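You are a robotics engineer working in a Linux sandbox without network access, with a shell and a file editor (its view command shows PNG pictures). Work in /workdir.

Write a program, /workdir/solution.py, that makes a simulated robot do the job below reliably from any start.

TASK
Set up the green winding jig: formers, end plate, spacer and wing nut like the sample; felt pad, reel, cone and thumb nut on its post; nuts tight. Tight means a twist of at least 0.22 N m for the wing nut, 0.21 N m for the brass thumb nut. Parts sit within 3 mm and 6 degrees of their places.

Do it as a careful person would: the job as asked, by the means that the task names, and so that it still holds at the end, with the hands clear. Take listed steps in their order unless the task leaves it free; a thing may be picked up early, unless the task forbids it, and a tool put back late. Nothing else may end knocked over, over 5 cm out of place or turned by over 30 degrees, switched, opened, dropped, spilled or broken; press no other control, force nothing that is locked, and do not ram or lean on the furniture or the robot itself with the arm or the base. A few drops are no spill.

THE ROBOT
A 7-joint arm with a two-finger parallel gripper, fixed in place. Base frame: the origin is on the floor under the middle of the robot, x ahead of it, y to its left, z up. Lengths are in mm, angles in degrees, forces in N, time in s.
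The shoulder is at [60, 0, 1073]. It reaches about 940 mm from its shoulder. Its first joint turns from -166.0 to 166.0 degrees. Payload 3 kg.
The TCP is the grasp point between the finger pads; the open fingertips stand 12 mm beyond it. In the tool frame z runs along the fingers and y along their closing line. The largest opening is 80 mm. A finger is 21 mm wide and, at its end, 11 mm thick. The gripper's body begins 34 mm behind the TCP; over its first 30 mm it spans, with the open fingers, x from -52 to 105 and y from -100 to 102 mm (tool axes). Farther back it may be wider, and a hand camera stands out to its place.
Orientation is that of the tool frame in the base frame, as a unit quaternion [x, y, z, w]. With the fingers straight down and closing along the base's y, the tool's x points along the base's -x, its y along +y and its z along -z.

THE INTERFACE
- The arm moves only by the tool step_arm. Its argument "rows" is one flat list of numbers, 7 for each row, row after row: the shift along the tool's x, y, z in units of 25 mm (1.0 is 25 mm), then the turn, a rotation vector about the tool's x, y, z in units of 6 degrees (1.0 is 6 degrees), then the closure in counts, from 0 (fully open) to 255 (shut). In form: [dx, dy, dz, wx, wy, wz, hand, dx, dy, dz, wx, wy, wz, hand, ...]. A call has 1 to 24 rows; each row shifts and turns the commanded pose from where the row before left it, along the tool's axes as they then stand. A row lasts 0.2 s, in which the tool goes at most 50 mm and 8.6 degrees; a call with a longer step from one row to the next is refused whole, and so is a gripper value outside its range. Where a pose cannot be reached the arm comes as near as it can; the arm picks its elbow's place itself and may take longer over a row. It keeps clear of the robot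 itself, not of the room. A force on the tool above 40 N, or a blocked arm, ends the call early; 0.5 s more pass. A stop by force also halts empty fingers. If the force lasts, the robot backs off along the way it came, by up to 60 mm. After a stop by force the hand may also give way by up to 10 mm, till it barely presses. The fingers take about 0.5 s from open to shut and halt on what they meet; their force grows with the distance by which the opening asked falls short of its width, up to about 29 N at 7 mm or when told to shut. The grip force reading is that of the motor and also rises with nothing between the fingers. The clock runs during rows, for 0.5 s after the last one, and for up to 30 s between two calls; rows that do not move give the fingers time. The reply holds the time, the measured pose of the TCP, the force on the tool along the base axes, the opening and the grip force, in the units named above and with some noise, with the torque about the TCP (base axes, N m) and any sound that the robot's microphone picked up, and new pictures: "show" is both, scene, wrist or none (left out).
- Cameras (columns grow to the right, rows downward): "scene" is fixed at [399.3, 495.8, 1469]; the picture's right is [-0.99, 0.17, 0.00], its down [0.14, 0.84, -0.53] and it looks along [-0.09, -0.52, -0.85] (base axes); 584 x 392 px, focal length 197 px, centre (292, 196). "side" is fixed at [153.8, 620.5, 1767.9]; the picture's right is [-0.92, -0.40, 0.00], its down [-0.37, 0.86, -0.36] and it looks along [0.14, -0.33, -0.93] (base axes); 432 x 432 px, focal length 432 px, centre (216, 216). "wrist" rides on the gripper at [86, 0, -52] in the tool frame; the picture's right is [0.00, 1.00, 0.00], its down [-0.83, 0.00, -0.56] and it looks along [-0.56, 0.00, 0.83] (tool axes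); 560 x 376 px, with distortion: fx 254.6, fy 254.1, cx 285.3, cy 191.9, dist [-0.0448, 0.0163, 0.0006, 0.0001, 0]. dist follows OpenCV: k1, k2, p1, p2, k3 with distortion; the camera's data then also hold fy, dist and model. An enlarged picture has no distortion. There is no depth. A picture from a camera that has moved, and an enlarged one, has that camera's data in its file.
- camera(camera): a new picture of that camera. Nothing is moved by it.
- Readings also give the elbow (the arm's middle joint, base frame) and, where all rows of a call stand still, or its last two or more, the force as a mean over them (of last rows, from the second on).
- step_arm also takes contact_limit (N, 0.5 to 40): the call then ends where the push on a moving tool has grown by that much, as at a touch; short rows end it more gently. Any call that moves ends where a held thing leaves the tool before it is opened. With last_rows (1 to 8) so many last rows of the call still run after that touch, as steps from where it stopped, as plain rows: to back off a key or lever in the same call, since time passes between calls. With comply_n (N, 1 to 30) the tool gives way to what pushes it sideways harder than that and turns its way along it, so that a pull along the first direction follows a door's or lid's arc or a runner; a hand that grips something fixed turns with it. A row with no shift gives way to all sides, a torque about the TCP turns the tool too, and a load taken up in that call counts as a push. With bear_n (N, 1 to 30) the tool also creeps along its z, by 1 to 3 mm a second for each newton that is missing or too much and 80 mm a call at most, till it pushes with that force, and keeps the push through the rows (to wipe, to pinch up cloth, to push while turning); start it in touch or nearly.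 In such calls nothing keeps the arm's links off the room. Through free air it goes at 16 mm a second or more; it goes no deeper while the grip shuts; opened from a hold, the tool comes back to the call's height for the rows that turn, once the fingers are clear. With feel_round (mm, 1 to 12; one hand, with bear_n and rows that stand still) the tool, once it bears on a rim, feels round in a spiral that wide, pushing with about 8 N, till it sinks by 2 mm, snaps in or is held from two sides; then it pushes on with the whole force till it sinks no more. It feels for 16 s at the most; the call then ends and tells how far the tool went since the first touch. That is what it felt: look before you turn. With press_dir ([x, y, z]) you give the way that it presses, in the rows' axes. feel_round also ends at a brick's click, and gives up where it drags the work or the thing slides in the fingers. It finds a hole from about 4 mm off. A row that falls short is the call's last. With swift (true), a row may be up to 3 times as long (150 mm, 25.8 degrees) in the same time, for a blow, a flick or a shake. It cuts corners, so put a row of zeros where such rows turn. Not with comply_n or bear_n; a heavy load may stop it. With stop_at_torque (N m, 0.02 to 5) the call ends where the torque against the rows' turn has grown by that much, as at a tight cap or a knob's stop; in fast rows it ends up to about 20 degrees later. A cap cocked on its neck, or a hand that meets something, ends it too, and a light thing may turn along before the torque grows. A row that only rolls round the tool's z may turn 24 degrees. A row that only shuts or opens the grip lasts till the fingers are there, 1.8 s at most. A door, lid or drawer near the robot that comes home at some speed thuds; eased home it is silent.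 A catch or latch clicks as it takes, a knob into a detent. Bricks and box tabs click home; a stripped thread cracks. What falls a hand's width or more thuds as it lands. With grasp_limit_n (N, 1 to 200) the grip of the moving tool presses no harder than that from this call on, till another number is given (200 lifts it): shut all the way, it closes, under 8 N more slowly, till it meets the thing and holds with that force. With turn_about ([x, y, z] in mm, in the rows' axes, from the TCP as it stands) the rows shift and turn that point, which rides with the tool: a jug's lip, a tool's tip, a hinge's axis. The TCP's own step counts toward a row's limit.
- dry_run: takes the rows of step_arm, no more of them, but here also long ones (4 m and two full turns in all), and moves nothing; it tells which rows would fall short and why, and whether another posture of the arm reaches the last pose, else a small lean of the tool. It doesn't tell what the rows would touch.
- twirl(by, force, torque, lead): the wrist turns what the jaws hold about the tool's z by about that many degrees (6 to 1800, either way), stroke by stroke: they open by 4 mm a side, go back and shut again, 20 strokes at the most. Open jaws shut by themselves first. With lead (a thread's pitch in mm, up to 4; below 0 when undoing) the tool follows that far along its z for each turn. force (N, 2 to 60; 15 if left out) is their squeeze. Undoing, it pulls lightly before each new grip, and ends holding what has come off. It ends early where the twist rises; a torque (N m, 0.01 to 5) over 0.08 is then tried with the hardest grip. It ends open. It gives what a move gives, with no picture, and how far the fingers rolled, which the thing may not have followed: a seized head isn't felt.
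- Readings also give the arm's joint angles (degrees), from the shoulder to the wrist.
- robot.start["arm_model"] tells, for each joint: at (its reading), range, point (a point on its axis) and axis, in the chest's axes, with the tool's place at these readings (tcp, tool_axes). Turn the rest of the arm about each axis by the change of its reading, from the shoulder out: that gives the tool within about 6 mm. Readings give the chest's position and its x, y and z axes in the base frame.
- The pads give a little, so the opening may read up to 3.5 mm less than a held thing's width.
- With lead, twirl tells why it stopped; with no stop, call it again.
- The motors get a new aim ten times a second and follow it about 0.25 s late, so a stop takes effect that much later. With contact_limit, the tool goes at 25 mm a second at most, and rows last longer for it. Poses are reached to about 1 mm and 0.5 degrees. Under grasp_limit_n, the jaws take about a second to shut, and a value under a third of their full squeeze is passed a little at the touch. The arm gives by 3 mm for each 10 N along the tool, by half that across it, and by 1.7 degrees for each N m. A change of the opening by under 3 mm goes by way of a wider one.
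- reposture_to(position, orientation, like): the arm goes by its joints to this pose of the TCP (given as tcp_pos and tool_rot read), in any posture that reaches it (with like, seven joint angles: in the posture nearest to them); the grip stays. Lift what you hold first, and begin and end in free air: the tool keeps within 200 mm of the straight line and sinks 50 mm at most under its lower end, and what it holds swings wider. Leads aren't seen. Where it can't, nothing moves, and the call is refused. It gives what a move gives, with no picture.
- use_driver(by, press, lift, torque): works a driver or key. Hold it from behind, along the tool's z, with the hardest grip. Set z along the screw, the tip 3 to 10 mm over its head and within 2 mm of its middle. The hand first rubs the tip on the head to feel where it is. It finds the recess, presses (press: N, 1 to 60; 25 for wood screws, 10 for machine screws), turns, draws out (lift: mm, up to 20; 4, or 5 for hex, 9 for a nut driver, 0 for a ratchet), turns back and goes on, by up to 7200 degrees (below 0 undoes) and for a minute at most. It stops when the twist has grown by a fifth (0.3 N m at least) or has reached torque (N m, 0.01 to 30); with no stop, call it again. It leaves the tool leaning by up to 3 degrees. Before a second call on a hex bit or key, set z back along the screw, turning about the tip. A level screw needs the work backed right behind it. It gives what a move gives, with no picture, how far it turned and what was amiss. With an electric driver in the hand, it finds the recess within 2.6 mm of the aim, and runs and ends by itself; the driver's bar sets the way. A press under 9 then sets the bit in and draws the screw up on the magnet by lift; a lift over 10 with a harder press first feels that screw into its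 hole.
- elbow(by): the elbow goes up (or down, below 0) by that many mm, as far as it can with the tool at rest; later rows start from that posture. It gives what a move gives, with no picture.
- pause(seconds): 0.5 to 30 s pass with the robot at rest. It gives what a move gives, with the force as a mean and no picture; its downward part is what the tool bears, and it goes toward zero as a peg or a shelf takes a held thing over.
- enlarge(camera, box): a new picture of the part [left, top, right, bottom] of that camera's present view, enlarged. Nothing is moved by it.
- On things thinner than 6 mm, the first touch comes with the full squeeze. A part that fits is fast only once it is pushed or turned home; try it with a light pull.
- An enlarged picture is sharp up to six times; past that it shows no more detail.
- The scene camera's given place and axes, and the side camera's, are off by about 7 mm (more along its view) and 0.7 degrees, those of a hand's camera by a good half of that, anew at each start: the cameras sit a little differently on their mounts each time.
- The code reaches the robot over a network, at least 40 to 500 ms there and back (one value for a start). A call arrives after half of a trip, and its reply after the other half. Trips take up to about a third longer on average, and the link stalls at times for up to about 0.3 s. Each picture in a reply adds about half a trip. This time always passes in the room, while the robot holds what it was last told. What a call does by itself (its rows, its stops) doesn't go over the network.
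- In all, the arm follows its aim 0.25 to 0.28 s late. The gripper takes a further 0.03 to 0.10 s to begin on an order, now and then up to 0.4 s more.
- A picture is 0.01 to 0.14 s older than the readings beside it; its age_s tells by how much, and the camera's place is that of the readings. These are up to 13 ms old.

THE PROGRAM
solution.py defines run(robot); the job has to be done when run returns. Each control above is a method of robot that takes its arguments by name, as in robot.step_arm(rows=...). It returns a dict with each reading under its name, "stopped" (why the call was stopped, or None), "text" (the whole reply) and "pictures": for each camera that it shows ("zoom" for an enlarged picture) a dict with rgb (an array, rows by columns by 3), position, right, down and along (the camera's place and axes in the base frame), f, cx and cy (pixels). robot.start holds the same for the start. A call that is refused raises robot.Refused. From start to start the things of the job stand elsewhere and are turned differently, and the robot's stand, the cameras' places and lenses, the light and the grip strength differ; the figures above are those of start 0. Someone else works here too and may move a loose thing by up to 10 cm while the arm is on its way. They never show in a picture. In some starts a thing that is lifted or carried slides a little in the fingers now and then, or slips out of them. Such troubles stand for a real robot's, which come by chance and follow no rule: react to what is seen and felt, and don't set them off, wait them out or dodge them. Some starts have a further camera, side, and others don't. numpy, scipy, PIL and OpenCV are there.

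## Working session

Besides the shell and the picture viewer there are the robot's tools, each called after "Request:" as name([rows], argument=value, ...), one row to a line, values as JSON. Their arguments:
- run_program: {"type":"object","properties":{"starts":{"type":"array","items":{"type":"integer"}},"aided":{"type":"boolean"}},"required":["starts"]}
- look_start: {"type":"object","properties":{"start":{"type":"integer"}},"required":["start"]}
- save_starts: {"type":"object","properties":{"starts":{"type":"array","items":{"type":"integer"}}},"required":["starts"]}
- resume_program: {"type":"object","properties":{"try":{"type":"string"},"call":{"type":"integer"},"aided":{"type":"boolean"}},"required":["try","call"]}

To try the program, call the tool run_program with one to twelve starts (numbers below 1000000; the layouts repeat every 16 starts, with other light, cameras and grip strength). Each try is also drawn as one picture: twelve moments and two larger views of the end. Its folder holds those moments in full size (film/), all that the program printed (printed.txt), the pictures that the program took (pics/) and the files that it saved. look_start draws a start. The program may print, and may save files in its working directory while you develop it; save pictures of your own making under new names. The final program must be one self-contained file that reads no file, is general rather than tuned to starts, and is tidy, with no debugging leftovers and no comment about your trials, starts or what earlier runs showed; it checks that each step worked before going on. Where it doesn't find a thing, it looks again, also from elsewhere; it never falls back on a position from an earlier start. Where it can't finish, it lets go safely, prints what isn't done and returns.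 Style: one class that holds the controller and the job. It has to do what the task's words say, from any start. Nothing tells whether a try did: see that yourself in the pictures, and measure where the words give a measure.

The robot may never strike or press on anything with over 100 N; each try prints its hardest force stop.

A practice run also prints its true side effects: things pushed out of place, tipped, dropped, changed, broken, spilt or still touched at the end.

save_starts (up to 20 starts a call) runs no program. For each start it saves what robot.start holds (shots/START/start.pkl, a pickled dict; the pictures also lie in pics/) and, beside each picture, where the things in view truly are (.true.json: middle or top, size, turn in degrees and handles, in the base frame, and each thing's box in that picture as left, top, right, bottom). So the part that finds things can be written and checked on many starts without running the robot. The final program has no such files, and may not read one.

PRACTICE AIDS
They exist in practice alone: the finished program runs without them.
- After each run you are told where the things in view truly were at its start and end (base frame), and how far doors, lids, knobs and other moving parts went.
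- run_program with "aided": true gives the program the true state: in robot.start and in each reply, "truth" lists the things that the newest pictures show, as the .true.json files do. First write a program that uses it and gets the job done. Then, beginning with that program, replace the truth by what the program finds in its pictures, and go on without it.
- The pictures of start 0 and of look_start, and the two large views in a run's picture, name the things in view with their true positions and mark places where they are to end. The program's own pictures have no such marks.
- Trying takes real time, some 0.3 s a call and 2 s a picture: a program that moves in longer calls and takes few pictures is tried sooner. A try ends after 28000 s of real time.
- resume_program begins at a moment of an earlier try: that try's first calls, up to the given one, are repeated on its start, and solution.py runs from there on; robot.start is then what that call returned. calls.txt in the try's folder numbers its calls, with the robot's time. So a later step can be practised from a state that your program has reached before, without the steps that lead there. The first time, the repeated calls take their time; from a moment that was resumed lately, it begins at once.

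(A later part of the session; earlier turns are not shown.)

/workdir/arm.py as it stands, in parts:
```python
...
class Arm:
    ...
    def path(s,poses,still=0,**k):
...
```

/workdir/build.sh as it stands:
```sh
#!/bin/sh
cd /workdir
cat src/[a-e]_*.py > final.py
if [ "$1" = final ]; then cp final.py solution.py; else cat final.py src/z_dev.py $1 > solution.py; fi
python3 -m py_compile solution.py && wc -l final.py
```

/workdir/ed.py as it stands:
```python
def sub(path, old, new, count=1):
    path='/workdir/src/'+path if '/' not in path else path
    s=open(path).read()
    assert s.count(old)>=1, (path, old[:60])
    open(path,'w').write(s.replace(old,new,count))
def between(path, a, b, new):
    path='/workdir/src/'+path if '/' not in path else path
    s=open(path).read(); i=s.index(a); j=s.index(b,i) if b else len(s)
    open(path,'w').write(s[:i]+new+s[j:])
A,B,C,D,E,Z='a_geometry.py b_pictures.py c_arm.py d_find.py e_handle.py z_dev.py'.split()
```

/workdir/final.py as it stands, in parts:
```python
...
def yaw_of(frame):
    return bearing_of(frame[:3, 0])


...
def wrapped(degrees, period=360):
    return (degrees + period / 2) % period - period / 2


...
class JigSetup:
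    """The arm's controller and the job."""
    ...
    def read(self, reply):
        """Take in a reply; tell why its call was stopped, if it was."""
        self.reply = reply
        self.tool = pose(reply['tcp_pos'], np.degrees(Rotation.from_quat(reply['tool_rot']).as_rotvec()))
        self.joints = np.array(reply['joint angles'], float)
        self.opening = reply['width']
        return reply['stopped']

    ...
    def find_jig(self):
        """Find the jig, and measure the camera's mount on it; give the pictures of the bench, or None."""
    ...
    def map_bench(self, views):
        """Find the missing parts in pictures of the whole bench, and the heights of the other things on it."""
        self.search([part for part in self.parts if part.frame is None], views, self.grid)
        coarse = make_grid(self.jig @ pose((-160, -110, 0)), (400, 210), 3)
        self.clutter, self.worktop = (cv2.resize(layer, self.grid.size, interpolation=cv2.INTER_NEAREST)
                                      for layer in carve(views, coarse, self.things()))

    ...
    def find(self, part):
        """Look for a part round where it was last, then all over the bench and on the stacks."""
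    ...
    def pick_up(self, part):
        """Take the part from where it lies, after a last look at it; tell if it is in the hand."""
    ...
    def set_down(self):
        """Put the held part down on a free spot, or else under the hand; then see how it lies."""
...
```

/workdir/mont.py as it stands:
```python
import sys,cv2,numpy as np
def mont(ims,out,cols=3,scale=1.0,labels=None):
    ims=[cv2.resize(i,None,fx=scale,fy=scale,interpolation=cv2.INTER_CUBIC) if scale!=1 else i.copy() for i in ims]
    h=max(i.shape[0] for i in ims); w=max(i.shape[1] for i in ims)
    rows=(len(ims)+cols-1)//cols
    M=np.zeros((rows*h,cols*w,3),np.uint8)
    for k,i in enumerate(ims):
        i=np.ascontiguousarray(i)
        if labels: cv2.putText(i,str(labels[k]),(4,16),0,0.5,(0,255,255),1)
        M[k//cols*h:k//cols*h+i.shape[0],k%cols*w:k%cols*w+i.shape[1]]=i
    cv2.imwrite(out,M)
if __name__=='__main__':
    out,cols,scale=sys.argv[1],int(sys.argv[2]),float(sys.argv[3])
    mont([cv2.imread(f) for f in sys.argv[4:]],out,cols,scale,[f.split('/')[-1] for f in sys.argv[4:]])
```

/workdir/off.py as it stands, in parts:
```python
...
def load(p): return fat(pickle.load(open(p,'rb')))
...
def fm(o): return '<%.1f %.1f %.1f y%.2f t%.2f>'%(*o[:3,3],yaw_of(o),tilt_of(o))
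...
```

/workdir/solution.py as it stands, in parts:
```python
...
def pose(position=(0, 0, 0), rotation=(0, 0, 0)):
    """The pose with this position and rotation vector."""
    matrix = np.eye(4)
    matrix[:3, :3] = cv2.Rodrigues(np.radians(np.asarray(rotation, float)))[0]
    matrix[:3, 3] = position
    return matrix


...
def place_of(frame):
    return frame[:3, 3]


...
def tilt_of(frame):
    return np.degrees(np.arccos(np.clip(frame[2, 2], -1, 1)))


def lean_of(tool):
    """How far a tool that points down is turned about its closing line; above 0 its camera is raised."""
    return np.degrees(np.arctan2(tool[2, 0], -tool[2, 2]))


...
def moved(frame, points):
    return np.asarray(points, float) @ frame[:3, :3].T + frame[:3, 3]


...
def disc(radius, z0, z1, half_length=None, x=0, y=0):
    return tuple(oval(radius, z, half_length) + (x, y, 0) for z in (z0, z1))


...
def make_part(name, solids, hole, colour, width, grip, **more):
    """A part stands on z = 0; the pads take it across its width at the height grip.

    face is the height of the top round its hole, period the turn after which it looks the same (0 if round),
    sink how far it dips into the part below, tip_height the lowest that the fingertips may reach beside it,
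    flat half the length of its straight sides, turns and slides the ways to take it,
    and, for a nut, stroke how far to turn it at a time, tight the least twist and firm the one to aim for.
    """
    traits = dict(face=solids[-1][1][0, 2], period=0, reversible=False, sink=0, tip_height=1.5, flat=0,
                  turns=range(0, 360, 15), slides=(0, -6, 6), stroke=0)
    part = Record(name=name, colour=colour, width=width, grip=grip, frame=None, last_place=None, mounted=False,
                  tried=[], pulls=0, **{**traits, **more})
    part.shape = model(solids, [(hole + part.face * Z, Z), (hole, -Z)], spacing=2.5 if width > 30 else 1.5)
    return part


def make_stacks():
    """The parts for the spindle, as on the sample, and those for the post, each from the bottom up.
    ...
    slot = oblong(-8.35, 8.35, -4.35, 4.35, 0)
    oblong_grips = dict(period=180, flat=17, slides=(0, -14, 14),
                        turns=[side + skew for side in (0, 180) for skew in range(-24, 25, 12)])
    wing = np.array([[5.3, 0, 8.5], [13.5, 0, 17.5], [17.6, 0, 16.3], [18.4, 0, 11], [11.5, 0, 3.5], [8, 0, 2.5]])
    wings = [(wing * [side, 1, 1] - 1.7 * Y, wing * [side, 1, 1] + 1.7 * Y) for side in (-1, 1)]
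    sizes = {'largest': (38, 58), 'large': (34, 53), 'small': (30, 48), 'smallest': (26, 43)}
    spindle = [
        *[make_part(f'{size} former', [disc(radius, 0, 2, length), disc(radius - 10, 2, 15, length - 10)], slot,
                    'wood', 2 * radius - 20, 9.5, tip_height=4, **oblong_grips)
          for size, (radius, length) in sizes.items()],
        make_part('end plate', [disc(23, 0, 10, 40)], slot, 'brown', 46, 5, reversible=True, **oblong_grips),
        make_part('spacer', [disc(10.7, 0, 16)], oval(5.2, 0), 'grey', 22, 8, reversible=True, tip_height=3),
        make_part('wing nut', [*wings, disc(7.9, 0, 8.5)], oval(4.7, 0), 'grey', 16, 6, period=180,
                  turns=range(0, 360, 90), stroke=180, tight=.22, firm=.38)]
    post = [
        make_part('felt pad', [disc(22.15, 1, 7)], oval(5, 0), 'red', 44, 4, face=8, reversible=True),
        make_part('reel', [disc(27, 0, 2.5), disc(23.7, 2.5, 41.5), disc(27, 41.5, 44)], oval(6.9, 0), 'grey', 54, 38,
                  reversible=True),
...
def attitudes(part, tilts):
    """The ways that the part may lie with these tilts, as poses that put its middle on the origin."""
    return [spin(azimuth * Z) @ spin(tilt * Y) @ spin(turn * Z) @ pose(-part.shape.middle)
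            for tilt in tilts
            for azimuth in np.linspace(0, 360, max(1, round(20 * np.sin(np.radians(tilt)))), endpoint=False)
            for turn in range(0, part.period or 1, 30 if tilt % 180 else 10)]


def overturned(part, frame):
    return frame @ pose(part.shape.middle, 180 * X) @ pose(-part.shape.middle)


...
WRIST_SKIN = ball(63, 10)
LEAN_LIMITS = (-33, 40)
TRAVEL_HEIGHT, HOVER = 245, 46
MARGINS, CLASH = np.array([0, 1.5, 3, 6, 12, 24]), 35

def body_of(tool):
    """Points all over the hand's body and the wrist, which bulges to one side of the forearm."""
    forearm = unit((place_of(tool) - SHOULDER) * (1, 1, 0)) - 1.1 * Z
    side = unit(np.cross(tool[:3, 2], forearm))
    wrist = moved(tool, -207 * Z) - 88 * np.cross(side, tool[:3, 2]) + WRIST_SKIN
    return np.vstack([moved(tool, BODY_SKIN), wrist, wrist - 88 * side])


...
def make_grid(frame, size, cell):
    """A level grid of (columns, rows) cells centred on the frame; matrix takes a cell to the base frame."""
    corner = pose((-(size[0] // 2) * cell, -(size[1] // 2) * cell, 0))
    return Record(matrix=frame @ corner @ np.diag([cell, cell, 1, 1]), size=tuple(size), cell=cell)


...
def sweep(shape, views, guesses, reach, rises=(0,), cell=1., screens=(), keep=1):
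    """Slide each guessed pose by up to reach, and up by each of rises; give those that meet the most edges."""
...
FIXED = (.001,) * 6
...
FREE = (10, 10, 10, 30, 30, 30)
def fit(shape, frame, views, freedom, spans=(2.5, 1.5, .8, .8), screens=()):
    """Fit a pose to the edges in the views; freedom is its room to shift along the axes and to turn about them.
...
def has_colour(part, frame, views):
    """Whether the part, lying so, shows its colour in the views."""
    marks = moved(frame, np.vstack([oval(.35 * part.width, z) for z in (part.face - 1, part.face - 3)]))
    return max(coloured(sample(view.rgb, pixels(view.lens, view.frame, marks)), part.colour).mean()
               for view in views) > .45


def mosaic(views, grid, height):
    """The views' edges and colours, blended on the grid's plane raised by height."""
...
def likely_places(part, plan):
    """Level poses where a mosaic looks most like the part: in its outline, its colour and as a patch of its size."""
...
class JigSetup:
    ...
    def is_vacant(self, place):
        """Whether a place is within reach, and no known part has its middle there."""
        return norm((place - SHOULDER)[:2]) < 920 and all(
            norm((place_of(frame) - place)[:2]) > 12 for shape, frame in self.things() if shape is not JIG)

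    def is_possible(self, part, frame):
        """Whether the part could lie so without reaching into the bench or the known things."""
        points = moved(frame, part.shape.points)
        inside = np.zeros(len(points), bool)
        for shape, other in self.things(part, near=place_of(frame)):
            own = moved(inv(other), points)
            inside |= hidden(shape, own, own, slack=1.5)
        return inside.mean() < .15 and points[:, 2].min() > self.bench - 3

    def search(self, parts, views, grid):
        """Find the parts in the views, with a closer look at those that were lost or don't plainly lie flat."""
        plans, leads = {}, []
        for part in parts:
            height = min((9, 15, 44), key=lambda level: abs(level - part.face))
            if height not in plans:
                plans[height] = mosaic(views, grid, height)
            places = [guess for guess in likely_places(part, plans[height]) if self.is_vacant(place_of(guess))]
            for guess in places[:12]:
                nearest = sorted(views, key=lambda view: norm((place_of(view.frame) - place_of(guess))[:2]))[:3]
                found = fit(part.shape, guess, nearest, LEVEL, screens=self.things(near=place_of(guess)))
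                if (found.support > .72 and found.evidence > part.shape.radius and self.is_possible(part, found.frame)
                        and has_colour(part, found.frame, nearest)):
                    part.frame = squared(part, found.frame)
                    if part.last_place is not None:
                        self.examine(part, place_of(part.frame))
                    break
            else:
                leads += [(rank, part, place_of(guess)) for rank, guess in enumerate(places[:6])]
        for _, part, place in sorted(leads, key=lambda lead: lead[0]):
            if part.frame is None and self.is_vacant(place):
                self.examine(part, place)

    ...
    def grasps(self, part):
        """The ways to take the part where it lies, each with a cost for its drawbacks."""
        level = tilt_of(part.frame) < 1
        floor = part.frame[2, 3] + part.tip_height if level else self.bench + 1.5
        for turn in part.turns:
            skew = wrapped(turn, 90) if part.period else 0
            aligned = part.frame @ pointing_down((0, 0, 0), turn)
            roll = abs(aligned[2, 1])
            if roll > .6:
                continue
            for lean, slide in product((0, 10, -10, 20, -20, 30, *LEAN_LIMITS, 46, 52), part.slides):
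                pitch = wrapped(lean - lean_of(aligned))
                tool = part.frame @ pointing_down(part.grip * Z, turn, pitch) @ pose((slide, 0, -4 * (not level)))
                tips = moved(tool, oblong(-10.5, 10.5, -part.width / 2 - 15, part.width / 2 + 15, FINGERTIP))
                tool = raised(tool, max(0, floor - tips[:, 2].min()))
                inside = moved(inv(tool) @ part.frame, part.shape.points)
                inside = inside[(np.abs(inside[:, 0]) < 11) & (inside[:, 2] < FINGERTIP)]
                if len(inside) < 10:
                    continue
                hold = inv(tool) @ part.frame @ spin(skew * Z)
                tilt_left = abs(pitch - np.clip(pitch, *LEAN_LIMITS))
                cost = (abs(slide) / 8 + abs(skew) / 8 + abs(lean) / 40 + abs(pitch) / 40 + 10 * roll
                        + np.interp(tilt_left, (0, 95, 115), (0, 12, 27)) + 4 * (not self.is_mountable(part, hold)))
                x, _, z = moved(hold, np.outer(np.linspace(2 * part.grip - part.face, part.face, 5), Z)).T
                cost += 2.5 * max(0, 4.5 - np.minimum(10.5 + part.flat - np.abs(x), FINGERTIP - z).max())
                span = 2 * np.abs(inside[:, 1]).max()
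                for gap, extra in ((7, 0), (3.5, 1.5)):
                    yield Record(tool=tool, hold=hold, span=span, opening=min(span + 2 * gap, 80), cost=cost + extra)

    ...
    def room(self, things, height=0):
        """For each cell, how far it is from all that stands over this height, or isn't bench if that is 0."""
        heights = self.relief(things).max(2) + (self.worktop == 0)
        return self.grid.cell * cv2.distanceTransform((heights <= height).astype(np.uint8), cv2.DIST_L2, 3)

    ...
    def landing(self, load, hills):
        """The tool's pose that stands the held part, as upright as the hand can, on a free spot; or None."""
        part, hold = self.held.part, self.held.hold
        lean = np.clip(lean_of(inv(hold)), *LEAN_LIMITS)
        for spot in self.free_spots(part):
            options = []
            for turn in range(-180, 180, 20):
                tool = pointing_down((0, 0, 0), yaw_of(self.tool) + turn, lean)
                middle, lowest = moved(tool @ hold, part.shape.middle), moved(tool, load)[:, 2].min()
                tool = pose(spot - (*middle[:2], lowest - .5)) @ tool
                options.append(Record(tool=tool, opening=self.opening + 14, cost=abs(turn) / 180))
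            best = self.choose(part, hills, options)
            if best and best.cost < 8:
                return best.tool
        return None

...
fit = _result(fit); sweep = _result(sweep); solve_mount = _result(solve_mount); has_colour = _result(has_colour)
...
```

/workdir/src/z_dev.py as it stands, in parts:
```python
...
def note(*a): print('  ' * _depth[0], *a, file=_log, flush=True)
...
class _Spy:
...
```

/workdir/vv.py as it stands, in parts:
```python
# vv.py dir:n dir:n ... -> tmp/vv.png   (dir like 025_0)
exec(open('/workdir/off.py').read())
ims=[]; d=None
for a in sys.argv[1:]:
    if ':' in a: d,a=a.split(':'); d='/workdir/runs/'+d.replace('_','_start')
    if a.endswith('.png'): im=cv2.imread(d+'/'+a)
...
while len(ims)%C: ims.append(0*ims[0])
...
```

```bash
cd /workdir && python3 - <<'EOF'
import re
L=open('runs/065_start401/log.txt').read().split('\n')
i=[k for k,l in enumerate(L) if 'install smallest' in l][0]
j=[k for k,l in enumerate(L) if 'install felt' in l][0]
blk=[]
for l in L[i+20:j]:
    s=l.strip()
    if s.startswith(('> examine ','> search','< view_round','< view_from','< examine ','= has_col')): print(s[:150])
EOF
python3 vv.py 065_401:45 46 47 48 49 50
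```

```text
> examine smallest former [373.8, 391.2, 841.2] 34
< view_round [view39 view40 view41] cpu 0.1 real 399
< examine False cpu 7.8 real 411
> examine smallest former [373.8, 391.2, 772.2] 60
< view_round [view42 view43 view44] cpu 0.1 real 426
< examine False cpu 11.8 real 441
> examine smallest former [373.8, 391.2, 897.2] 34
< view_round [view45 view46 view47] cpu 0.1 real 460
< examine False cpu 8.5 real 469
< view_from_above [view48 view49 view50 view51] cpu 0.1 real 490
> search [smallest former] [view48 view49 view50 view51] {matrix=<258.2 214.9 760.2 y0.0 t0.0> size=[240 240] cell=1.50}
> examine smallest former [358.7, 520.9, 760.2]
< view_round [view52 view53 view54] cpu 0.1 real 500
< examine False cpu 7.3 real 509
> examine smallest former [357.2, 381.4, 760.2]
< view_round [view55 view56 view57] cpu 0.1 real 522
< examine False cpu 6.4 real 536
> examine smallest former [507.2, 364.9, 760.2]
< view_round [view58 view59 view60] cpu 0.1 real 550
= has_colour  False
< examine False cpu 9.4 real 561
< view_from_above [view61 view62 view63 view64 view65 view66 view67 ..17] cpu 0.6 real 623
> search [smallest former] [view61 view62 view63 view64 view65 view66 view67 ..17] {matrix=<1246.8 119.5 760.2 y135.0 t0.0> size=[800 420] cell=1.50}
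> examine smallest former [357.9, 520.2, 760.2]
< view_round [view78 view79 view80] cpu 0.1 real 638
< examine False cpu 8.0 real 647
> examine smallest former [373.8, 377.1, 760.2]
< view_round [view81 view82 view83] cpu 0.1 real 667
< examine False cpu 6.1 real 673
> examine smallest former [316.5, 589.2, 760.2]
< view_round [view84 view85 view86] cpu 0.1 real 690
< examine False cpu 8.3 real 698
> examine smallest former [244.4, 514.9, 760.2]
< view_round [view87 view88 view89] cpu 0.1 real 716
< examine False cpu 7.4 real 724
> examine smallest former [209.4, 554.1, 760.2]
< view_round [view90 view91 view92] cpu 0.1 real 741
< examine False cpu 6.6 real 749
> examine smallest former [278.3, 627.4, 760.2]
< view_round [view93 view94 view95] cpu 0.1 real 765
< examine False cpu 6.3 real 772
> examine smallest former [373.8, 391.2, 841.2] 34
< view_round [view96 view97 view98] cpu 0.1 real 789
< examine False cpu 9.8 real 799
> examine smallest former [373.8, 391.2, 772.2] 60
< view_round [view99 view100 view101] cpu 0.1 real 816
< examine False cpu 10.8 real 827
> examine smallest former [373.8, 391.2, 897.2] 34
< view_round [view102 view103 view104] cpu 0.1 real 850
< examine False cpu 8.4 real 858
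> examine smallest former [458.7, 306.4, 764.2] 34
< view_round [view105 view106 view107] cpu 0.1 real 881
< examine False cpu 8.3 real 889
> examine smallest former [458.7, 306.4, 772.2] 60
< view_round [view108 view109 view110] cpu 0.1 real 911
< examine False cpu 11.5 real 922
> examine smallest former [458.7, 306.4, 820.2] 34
< view_round [view111 view112 view113] cpu 0.1 real 944
< examine False cpu 9.1 real 954
< view_from_above [view114 view115 view116 view117 view118 view119 view120 ..18] cpu 0.6 real 1017
> search [smallest former] [view114 view115 view116 view117 view118 view119 view120 ..18] {matrix=<1246.8 119.5 760.2 y135.0 t0.0> size=[800 420] cell
> examine smallest former [357.9, 520.2, 760.2]
< view_round [view132 view133 view134] cpu 0.1 real 1030
< examine False cpu 7.8 real 1038
> examine smallest former [370.6, 365.4, 760.2]
< view_round [view135 view136 view137] cpu 0.1 real 1053
< examine False cpu 7.4 real 1060
> examine smallest former [379.1, 420.5, 760.2]
< view_round [view138 view139 view140] cpu 0.1 real 1076
< examine False cpu 8.1 real 1084
> examine smallest former [209.4, 554.1, 760.2]
< view_round [view141 view142 view143] cpu 0.1 real 1097
< examine False cpu 6.2 real 1104
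> examine smallest former [278.3, 627.4, 760.2]
< view_round [view144 view145 view146] cpu 0.1 real 1116
< examine False cpu 6.5 real 1123
> examine smallest former [244.4, 514.9, 760.2]
< view_round [view147 view148 view149] cpu 0.1 real 1137
< examine False cpu 6.5 real 1144
> examine smallest former [373.8, 391.2, 841.2] 34
< view_round [view150 view151 view152] cpu 0.1 real 1161
< examine False cpu 8.1 real 1169
> examine smallest former [373.8, 391.2, 772.2] 60
< view_round [view153 view154 view155] cpu 0.1 real 1184
< examine False cpu 11.6 real 1195
> examine smallest former [373.8, 391.2, 897.2] 34
< view_round [view156 view157 view158] cpu 0.1 real 1211
< examine False cpu 7.6 real 1219
> examine smallest former [458.7, 306.4, 764.2] 34
< view_round [view159 view160 view161] cpu 0.1 real 1233
< examine False cpu 8.1 real 1241
> examine smallest former [458.7, 306.4, 772.2] 60
< view_round [view162 view163 view164] cpu 0.1 real 1255
< examine False cpu 10.3 real 1265
> examine smallest former [458.7, 306.4, 820.2] 34
< view_round [view165 view166 view167] cpu 0.1 real 1279
< examine False cpu 8.7 real 1288
```

View /workdir/tmp/vv.png

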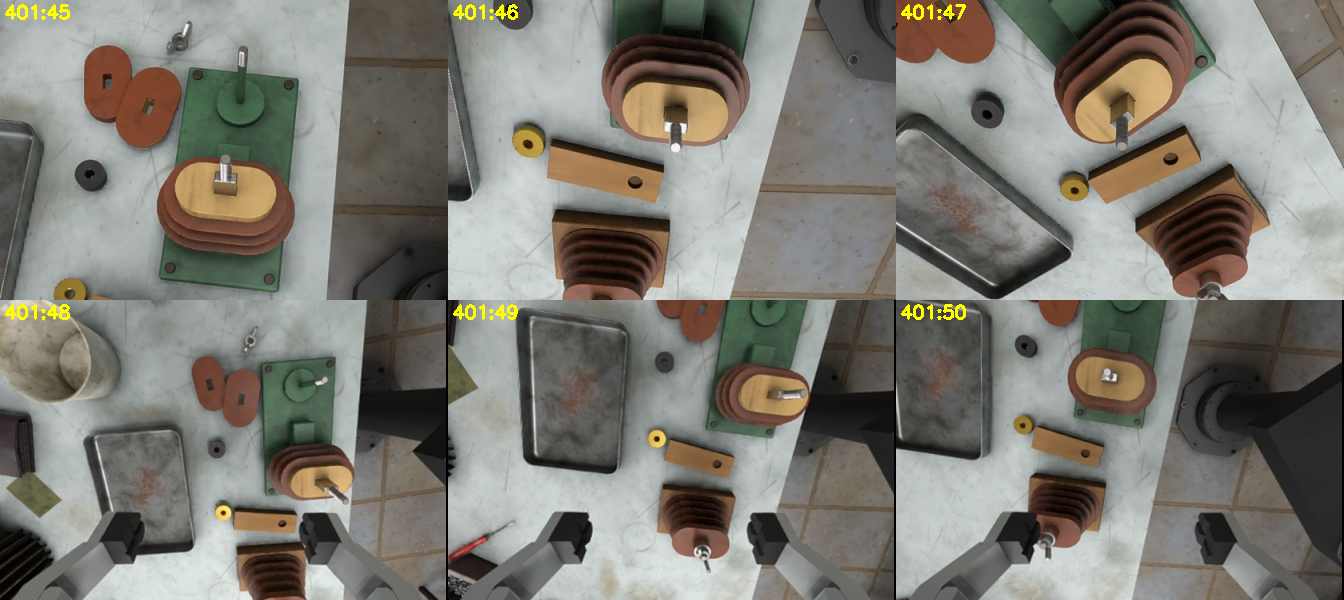

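```bash
cd /workdir && echo "tries: $(ls -d runs/0[3-6]*_start*/printed.txt | wc -l)"; cat runs/0[3-6]*_start*/printed.txt | grep -c "former slipped"; grep -l "Not done" runs/0[4-6]*_start*/printed.txt | while read f; do echo "$f $(tail -1 $f | cut -c1-90)"; done; cat xres.py xst.py; echo ----; cat xdraw.py; tail -12 src/z_dev.py; python3 -c "
import pickle;print(pickle.load(open('shots/1/start.pkl','rb'))['arm_model']['range'])"; awk '/> examine smallest former \[507/,/< examine/' runs/065_start401/log.txt | grep "fit" | sort -t= -k5 -n | tail -8 | cut -c1-170
```

```text
tries: 176
15
runs/041_start124/printed.txt Not done: mounting the small former; mounting the smallest former; mounting the end plate;
runs/055_start82/printed.txt Not done: mounting the cone; mounting the thumb nut; tightening the thumb nut
runs/063_start184/printed.txt Not done: mounting the wing nut; tightening the wing nut
runs/065_start401/printed.txt Not done: mounting the smallest former; mounting the end plate; mounting the spacer; mount

import glob as _glob
def run(robot):
    job = JigSetup(_Spy(robot))
    job.robot.start = {**robot.start, 'pictures': robot.camera(camera='wrist')['pictures']}
    state = _pickle.load(open(STATE, 'rb'))
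    for k in 'chain chest tool joints opening aim'.split(): state.pop(k)
    state['chain'] = job.chain
    vars(job).update(state); job.aim = job.tool
    try: STEPS(job)
    except Exception: note(_tb.format_exc()); print(_tb.format_exc()[-600:])
    note('END real %.0f cpu %.0f' % (_time.time() - _t0, _time.process_time()))

STATE = '/workdir/runs/060_start202/state_cone_355.pkl'
def STEPS(job):
    for p in job.parts: p.pulls = 0
    print(job.install(job.stacks[1][2]))
----

def _r(p): return round(norm((place_of(p.frame) - SHOULDER)[:2])), place_of(p.frame).round().tolist(), round(yaw_of(p.frame)), round(tilt_of(p.frame))
def run(robot):
    job = JigSetup(_Spy(robot))
    try:
        job.map_bench(job.find_jig())
        part = job.parts[[2, 8, 7, 10, 5, 4][int(round(place_of(job.jig)[0] / 7) + round(place_of(job.jig)[1] / 7)) % 6]]
        if job.pick_up(part):
            out = unit((place_of(job.tool) - SHOULDER) * (1, 1, 0))
            hold = job.held.hold
            best = None
            for a in range(-40, 41, 5):
                for r in range(900, 800, -10):
                    b = bearing_of(out) + a
                    for lean in (33, 40):
                        tool = pointing_down(SHOULDER * (1, 1, 0) + moved(spin(b * Z), r * X) + (job.bench + 30) * Z, b, lean)
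                        own = moved(inv(job.jig), place_of(tool))
                        if own[1] < 30 and own[0] > -590 and job.reaches(tool):
                            c = job.crowding(job.hills(job.relief(job.things())), raised(tool, -20), 70) if best is None or r >= best[1] - 30 else 99
                            if best is None or r - c * 2 > best[0]: best = (r - c * 2, r, tool)
            print('best', best[:2], _f(best[2]))
            tool = best[2]
            job.swing(tool); load = moved(hold, part.shape.corners)
            job.follow([raised(tool, 50)]); job.lower(raised(tool, job.bench - moved(tool, load)[:, 2].min() + .5)); job.let_go(); job.lose(part, place_of(tool)); job.find(part)
        else: job.find(part)
        for _ in range(2):
            a = _r(part); hills = job.hills(job.relief(job.things(part)))
            g = job.choose(part, hills, job.grasps(part))
            p = job.choose(part, hills, job.presses(part, hills))
            if p: print('press', _f(p)); job.draw_clear(part, p, hills)
            if part.frame is None: job.find(part)
            print(part.name, 'grasp' if g else 'none', a, '->', _r(part))
    except Exception: note(_tb.format_exc()); print(_tb.format_exc()[-600:])
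JigSetup.send = _send2; JigSetup.swing = _swing2
def _state(job): return {k: v for k, v in vars(job).items() if k not in ('robot', 'reply')}
_install = JigSetup.install
def _inst(self, part):
    _pickle.dump(_state(self), open('state_%s_%d.pkl' % (part.name.replace(' ', '_'), self.robot.n), 'wb'))
    return _install(self, part)
JigSetup.install = _inst
def run(robot):
    job = JigSetup(_Spy(robot))
    try: job.run()
    except Exception: note(_tb.format_exc()); print(_tb.format_exc()[-600:])
    note('END real %.0f cpu %.0f' % (_time.time() - _t0, _time.process_time()))
[[-164.0, 164.0], [-99.0, 99.0], [-164.0, 164.0], [6.0, 174.0], [-164.0, 164.0], [-33.0, 179.0], [-209.0, 119.0]]
             = fit [view58 view59 view60] {frame=<511.4 377.3 775.0 y-56.2 t1.6> support=0.78 evidence=164.31}
             = fit [view58 view59 view60] {frame=<511.4 377.3 775.0 y123.8 t1.7> support=0.78 evidence=164.50}
             = fit [view58 view59 view60] {frame=<511.4 377.3 775.0 y-56.2 t1.7> support=0.78 evidence=164.54}
             = fit [view58 view59 view60] {frame=<511.4 377.3 775.0 y-56.2 t1.6> support=0.78 evidence=164.67}
             = fit [view58 view59 view60] {frame=<511.4 377.3 775.0 y123.8 t1.6> support=0.78 evidence=164.69}
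             = fit [view58 view59 view60] {frame=<511.4 377.3 775.0 y123.8 t1.7> support=0.78 evidence=164.70}
             = fit [view58 view59 view60] {frame=<511.4 377.3 775.0 y123.8 t1.6> support=0.78 evidence=164.83}
             = fit [view60] {frame=<511.4 377.3 775.0 y123.8 t1.6> support=0.82 evidence=187.01}
```

```bash
cd /workdir && cp -r src src_v8 && ./build.sh final >/dev/null && cp solution.py tmp/final_065.py && cat > tmp/e74.py <<'EOF'
from ed import *
sub(A, '''    flat half the length of its straight sides, turns and slides the ways to take it,
''', '''    flat half the length of its straight sides, turns and slides the ways to take it, back how it looks upside down,
''')
sub(A, "turns=range(0, 360, 15), slides=(0, -6, 6), stroke=0)", "turns=range(0, 360, 15), slides=(0, -6, 6), back=None, stroke=0)")
sub(A, '''                    'wood', 2 * radius - 20, 9.5, tip_height=4, **oblong_grips)
''', '''                    'wood', 2 * radius - 20, 9.5, tip_height=4, **oblong_grips,
                    back=make_part('flange', [disc(radius, 0, 15, length)], slot, 'brown', 2 * radius, 0, period=180))
''')
sub(A, "LEAN_LIMITS = (-33, 40)\n", "LEAN_LIMITS, STEEP_LEAN = (-33, 40), 75\n")
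sub(A, '''def body_of(tool):''', '''def landing_lean(part, pitch):
    """The lean that stands a part held at this pitch most nearly upright; a long part on end gives the hand room."""
    return STEEP_LEAN if part.flat and pitch > 110 else np.clip(pitch, *LEAN_LIMITS)


def body_of(tool):''')
sub(B, '''    """Whether the part, lying so, shows its colour in the views."""
''', '''    """Whether the part, lying so, shows its colour in the views."""
    if part.back and tilt_of(frame) > 90:
        part, frame = part.back, overturned(part, frame)
''')
sub(D, '''            places = [guess for guess in likely_places(part, plans[height]) if self.is_vacant(place_of(guess))]
''', '''            places = self.vacant_places(part, plans[height])
''')
sub(D, '''                leads += [(rank, part, place_of(guess)) for rank, guess in enumerate(places[:6])]
''', '''                backs = self.vacant_places(part.back, plans[height]) if part.back else []
                leads += [(rank, part, place_of(guess)) for rank, guess in (*enumerate(places[:6]), *enumerate(backs[:3]))]
''')
sub(D, '''    def is_possible(self, part, frame):''', '''    def vacant_places(self, part, plan):
        return [guess for guess in likely_places(part, plan) if self.is_vacant(place_of(guess))]

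    def is_possible(self, part, frame):''')
sub(D, "tilt_left = abs(pitch - np.clip(pitch, *LEAN_LIMITS))", "tilt_left = abs(pitch - landing_lean(part, pitch))")
sub(D, '''                x, _, z = moved(hold,''', '''                cost += 12 * (part.flat > 0 and tilt_left > 76)
                x, _, z = moved(hold,''')
sub(E, "lean = np.clip(lean_of(inv(hold)), *LEAN_LIMITS)", "lean = landing_lean(part, lean_of(inv(hold)))")
EOF
PYTHONPATH=. python3 tmp/e74.py && cat > backtest.py <<'EOF'
exec(open('/workdir/off.py').read())
import re
from multiprocessing import Pool
d='/workdir/runs/065_start401'
st=pickle.load(open(d+'/state_smallest_former_117.pkl','rb')) if os.path.exists(d+'/state_smallest_former_117.pkl') else None
parts=make_stacks()[0][:4]
L=open(d+'/log.txt').read()
ex=re.findall(r'> examine smallest former \[(\S+), (\S+), (\S+)\] *\n(?:.*\n)*?.*< view_round \[view(\d+) view(\d+) view(\d+)\]',L)
def V(n):
    S=load(d+'/v%03d.pkl'%int(n)); v=S['view']; v.rgb=v.rgb/S['white']; return v
def one(a):
    e,k=a; part=parts[k]; place=np.array(e[:3],float); views=[V(n) for n in e[3:]]
    middle,radius=place+part.shape.middle,part.shape.radius; cell=max(radius/25,.9)
    g=sweep(part.shape,views,[pose(middle)@a for a in attitudes(part,[180])],30,np.arange(-2,60,2*cell),cell,keep=5)
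    f=max([fit(part.shape,x,views,FREE,np.geomspace(max(radius/7,2.5),.8,6)) for x in g],key=lambda f:f.evidence)
    s=sorted(fit(part.shape,f.frame,[v],FIXED,(.8,)).support for v in views)
    return '%s %d %s s %.2f e/r %.1f %s %s'%(e[:2],k,fm(f.frame),f.support,f.evidence/radius,np.round(s,2),has_colour(part,f.frame,views))
if __name__=='__main__':
    ex=[e for e in ex if float(e[1])>510 and float(e[0])<330 or float(e[0])>500][:5]
    with Pool(2) as p: print('\n'.join(p.map(one,[(e,k) for e in ex for k in range(4)])))
    views=[V(n) for n in range(61,78)]; grid=make_grid(pose((338.8,426.2,760.2),135*Z)@pose((49.5-49.5,0,0)),(800,420),1.5)
    plan=mosaic(views,make_grid(pose((500,380,760.2),135*Z),(800,420),1.5),15)
    for k in range(4): print(k,[place_of(g)[:2].round().tolist() for g in likely_places(parts[k].back,plan)[:6]])
EOF
time python3 backtest.py; ls runs/065_start401/state*
```

```text
('507.2', '364.9') 0 <537.3 382.5 773.6 y18.27 t172.07> s 0.20 e/r -1.3 [0.16 0.21 0.24] True
('507.2', '364.9') 1 <503.2 386.5 774.0 y135.04 t178.57> s 0.25 e/r -0.8 [0.21 0.27 0.28] True
('507.2', '364.9') 2 <511.8 375.2 779.7 y128.22 t157.97> s 0.40 e/r 0.4 [0.37 0.38 0.47] True
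('507.2', '364.9') 3 <511.4 377.3 775.0 y123.76 t178.36> s 0.78 e/r 3.8 [0.74 0.8  0.82] True
('316.5', '589.2') 0 <285.9 567.4 831.6 y42.17 t169.10> s 0.38 e/r 0.2 [0.32 0.4  0.44] True
('316.5', '589.2') 1 <288.2 574.9 774.2 y37.37 t170.16> s 0.40 e/r 0.4 [0.31 0.33 0.56] True
('316.5', '589.2') 2 <285.7 571.6 795.9 y61.75 t175.17> s 0.39 e/r 0.3 [0.34 0.35 0.47] True
('316.5', '589.2') 3 <286.6 572.8 812.1 y67.27 t175.19> s 0.39 e/r 0.4 [0.32 0.43 0.45] True
('244.4', '514.9') 0 <264.0 542.5 823.4 y50.96 t176.06> s 0.32 e/r -0.2 [0.29 0.34 0.35] True
('244.4', '514.9') 1 <260.8 545.0 798.7 y41.09 t171.63> s 0.31 e/r -0.3 [0.3  0.31 0.31] True
('244.4', '514.9') 2 <263.0 546.2 769.4 y42.80 t172.81> s 0.36 e/r 0.1 [0.35 0.36 0.37] True
('244.4', '514.9') 3 <265.9 537.3 771.2 y45.80 t172.96> s 0.40 e/r 0.4 [0.34 0.34 0.52] True
('209.4', '554.1') 0 <236.7 557.7 829.2 y44.81 t168.49> s 0.28 e/r -0.5 [0.2  0.22 0.42] True
('209.4', '554.1') 1 <237.8 560.8 772.8 y148.69 t163.42> s 0.35 e/r -0.0 [0.26 0.36 0.41] True
('209.4', '554.1') 2 <241.7 556.2 796.2 y39.87 t176.90> s 0.30 e/r -0.5 [0.27 0.31 0.33] True
('209.4', '554.1') 3 <238.3 545.5 789.4 y169.02 t165.12> s 0.34 e/r -0.1 [0.23 0.36 0.41] True
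('278.3', '627.4') 0 <305.0 597.9 833.7 y48.95 t163.93> s 0.22 e/r -1.0 [0.21 0.22 0.24] True
('278.3', '627.4') 1 <295.2 597.5 787.9 y131.18 t172.80> s 0.26 e/r -0.7 [0.21 0.22 0.34] True
('278.3', '627.4') 2 <273.2 596.7 774.2 y46.82 t172.96> s 0.32 e/r -0.3 [0.25 0.34 0.36] True
('278.3', '627.4') 3 <292.8 598.0 774.4 y134.45 t168.52> s 0.33 e/r -0.2 [0.22 0.36 0.41] True
0 [[269.0, 579.0], [532.0, 382.0], [376.0, 390.0], [908.0, 337.0], [214.0, 940.0], [784.0, -78.0]]
1 [[275.0, 579.0], [528.0, 386.0], [370.0, 390.0], [917.0, 326.0], [217.0, 943.0], [766.0, -81.0]]
2 [[513.0, 378.0], [277.0, 567.0], [370.0, 392.0], [925.0, 320.0], [379.0, 522.0], [220.0, 944.0]]
3 [[511.0, 378.0], [562.0, 391.0], [277.0, 573.0], [363.0, 394.0], [926.0, 318.0], [890.0, 388.0]]
runs/065_start401/state_cone_418.pkl
runs/065_start401/state_felt_pad_389.pkl
runs/065_start401/state_large_former_65.pkl
runs/065_start401/state_largest_former_50.pkl
runs/065_start401/state_reel_403.pkl
runs/065_start401/state_small_former_81.pkl
runs/065_start401/state_smallest_former_117.pkl
runs/065_start401/state_thumb_nut_436.pkl
runs/065_start401/state_thumb_nut_510.pkl
runs/065_start401/state_thumb_nut_536.pkl
real	0m9.151s
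user	0m10.919s
sys	0m1.782s
```

```bash
cd /workdir && cat > xflip.py <<'EOF'

def _r(p): return 'lost' if p.frame is None else '%s y%d t%d' % (place_of(p.frame).round().tolist(), yaw_of(p.frame), tilt_of(p.frame))
def run(robot):
    global landing_lean
    job = JigSetup(_Spy(robot)); true_lean = landing_lean; true_grasps = job.grasps
    try:
        job.map_bench(job.find_jig())
        k = int(round(place_of(job.jig)[0] / 7) + round(place_of(job.jig)[1] / 7)) % 2
        for part in (job.parts[k], job.parts[3 - k]):
            note('FLIP DOWN', part.name)
            job.grasps = lambda p: [g for g in true_grasps(p) if lean_of(g.tool) < -32 and abs(place_of(g.hold)[0]) < 9 and abs(wrapped(yaw_of(g.tool) - yaw_of(p.frame), 180)) < 5]
            job.presses = lambda p, h: []
            for _ in range(2):
                if part.frame is None: job.find(part)
                if part.frame is not None and tilt_of(part.frame) < 90 and job.pick_up(part):
                    landing_lean = lambda p, pitch: 75
                    job.set_down(); landing_lean = true_lean
            del job.grasps, job.presses
            if part.frame is None: job.find(part)
            story = [_r(part)]; part.tried = []
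            note('FLIP UP', part.name)
            for _ in range(4):
                if (part.frame is None and not job.find(part)) or tilt_of(part.frame) < 1: break
                if job.pick_up(part):
                    story.append('lean %d' % lean_of(job.tool)); job.set_down(); story.append(_r(part))
                else: story.append('no pick')
            print(part.name, ' > '.join(story), '| end', _r(part))
    except Exception: note(_tb.format_exc()); print(_tb.format_exc()[-600:])
EOF
./build.sh xflip.py; awk 'length>120' final.py
```

```text
1494 final.py
                leads += [(rank, part, place_of(guess)) for rank, guess in (*enumerate(places[:6]), *enumerate(backs[:3]))]
```

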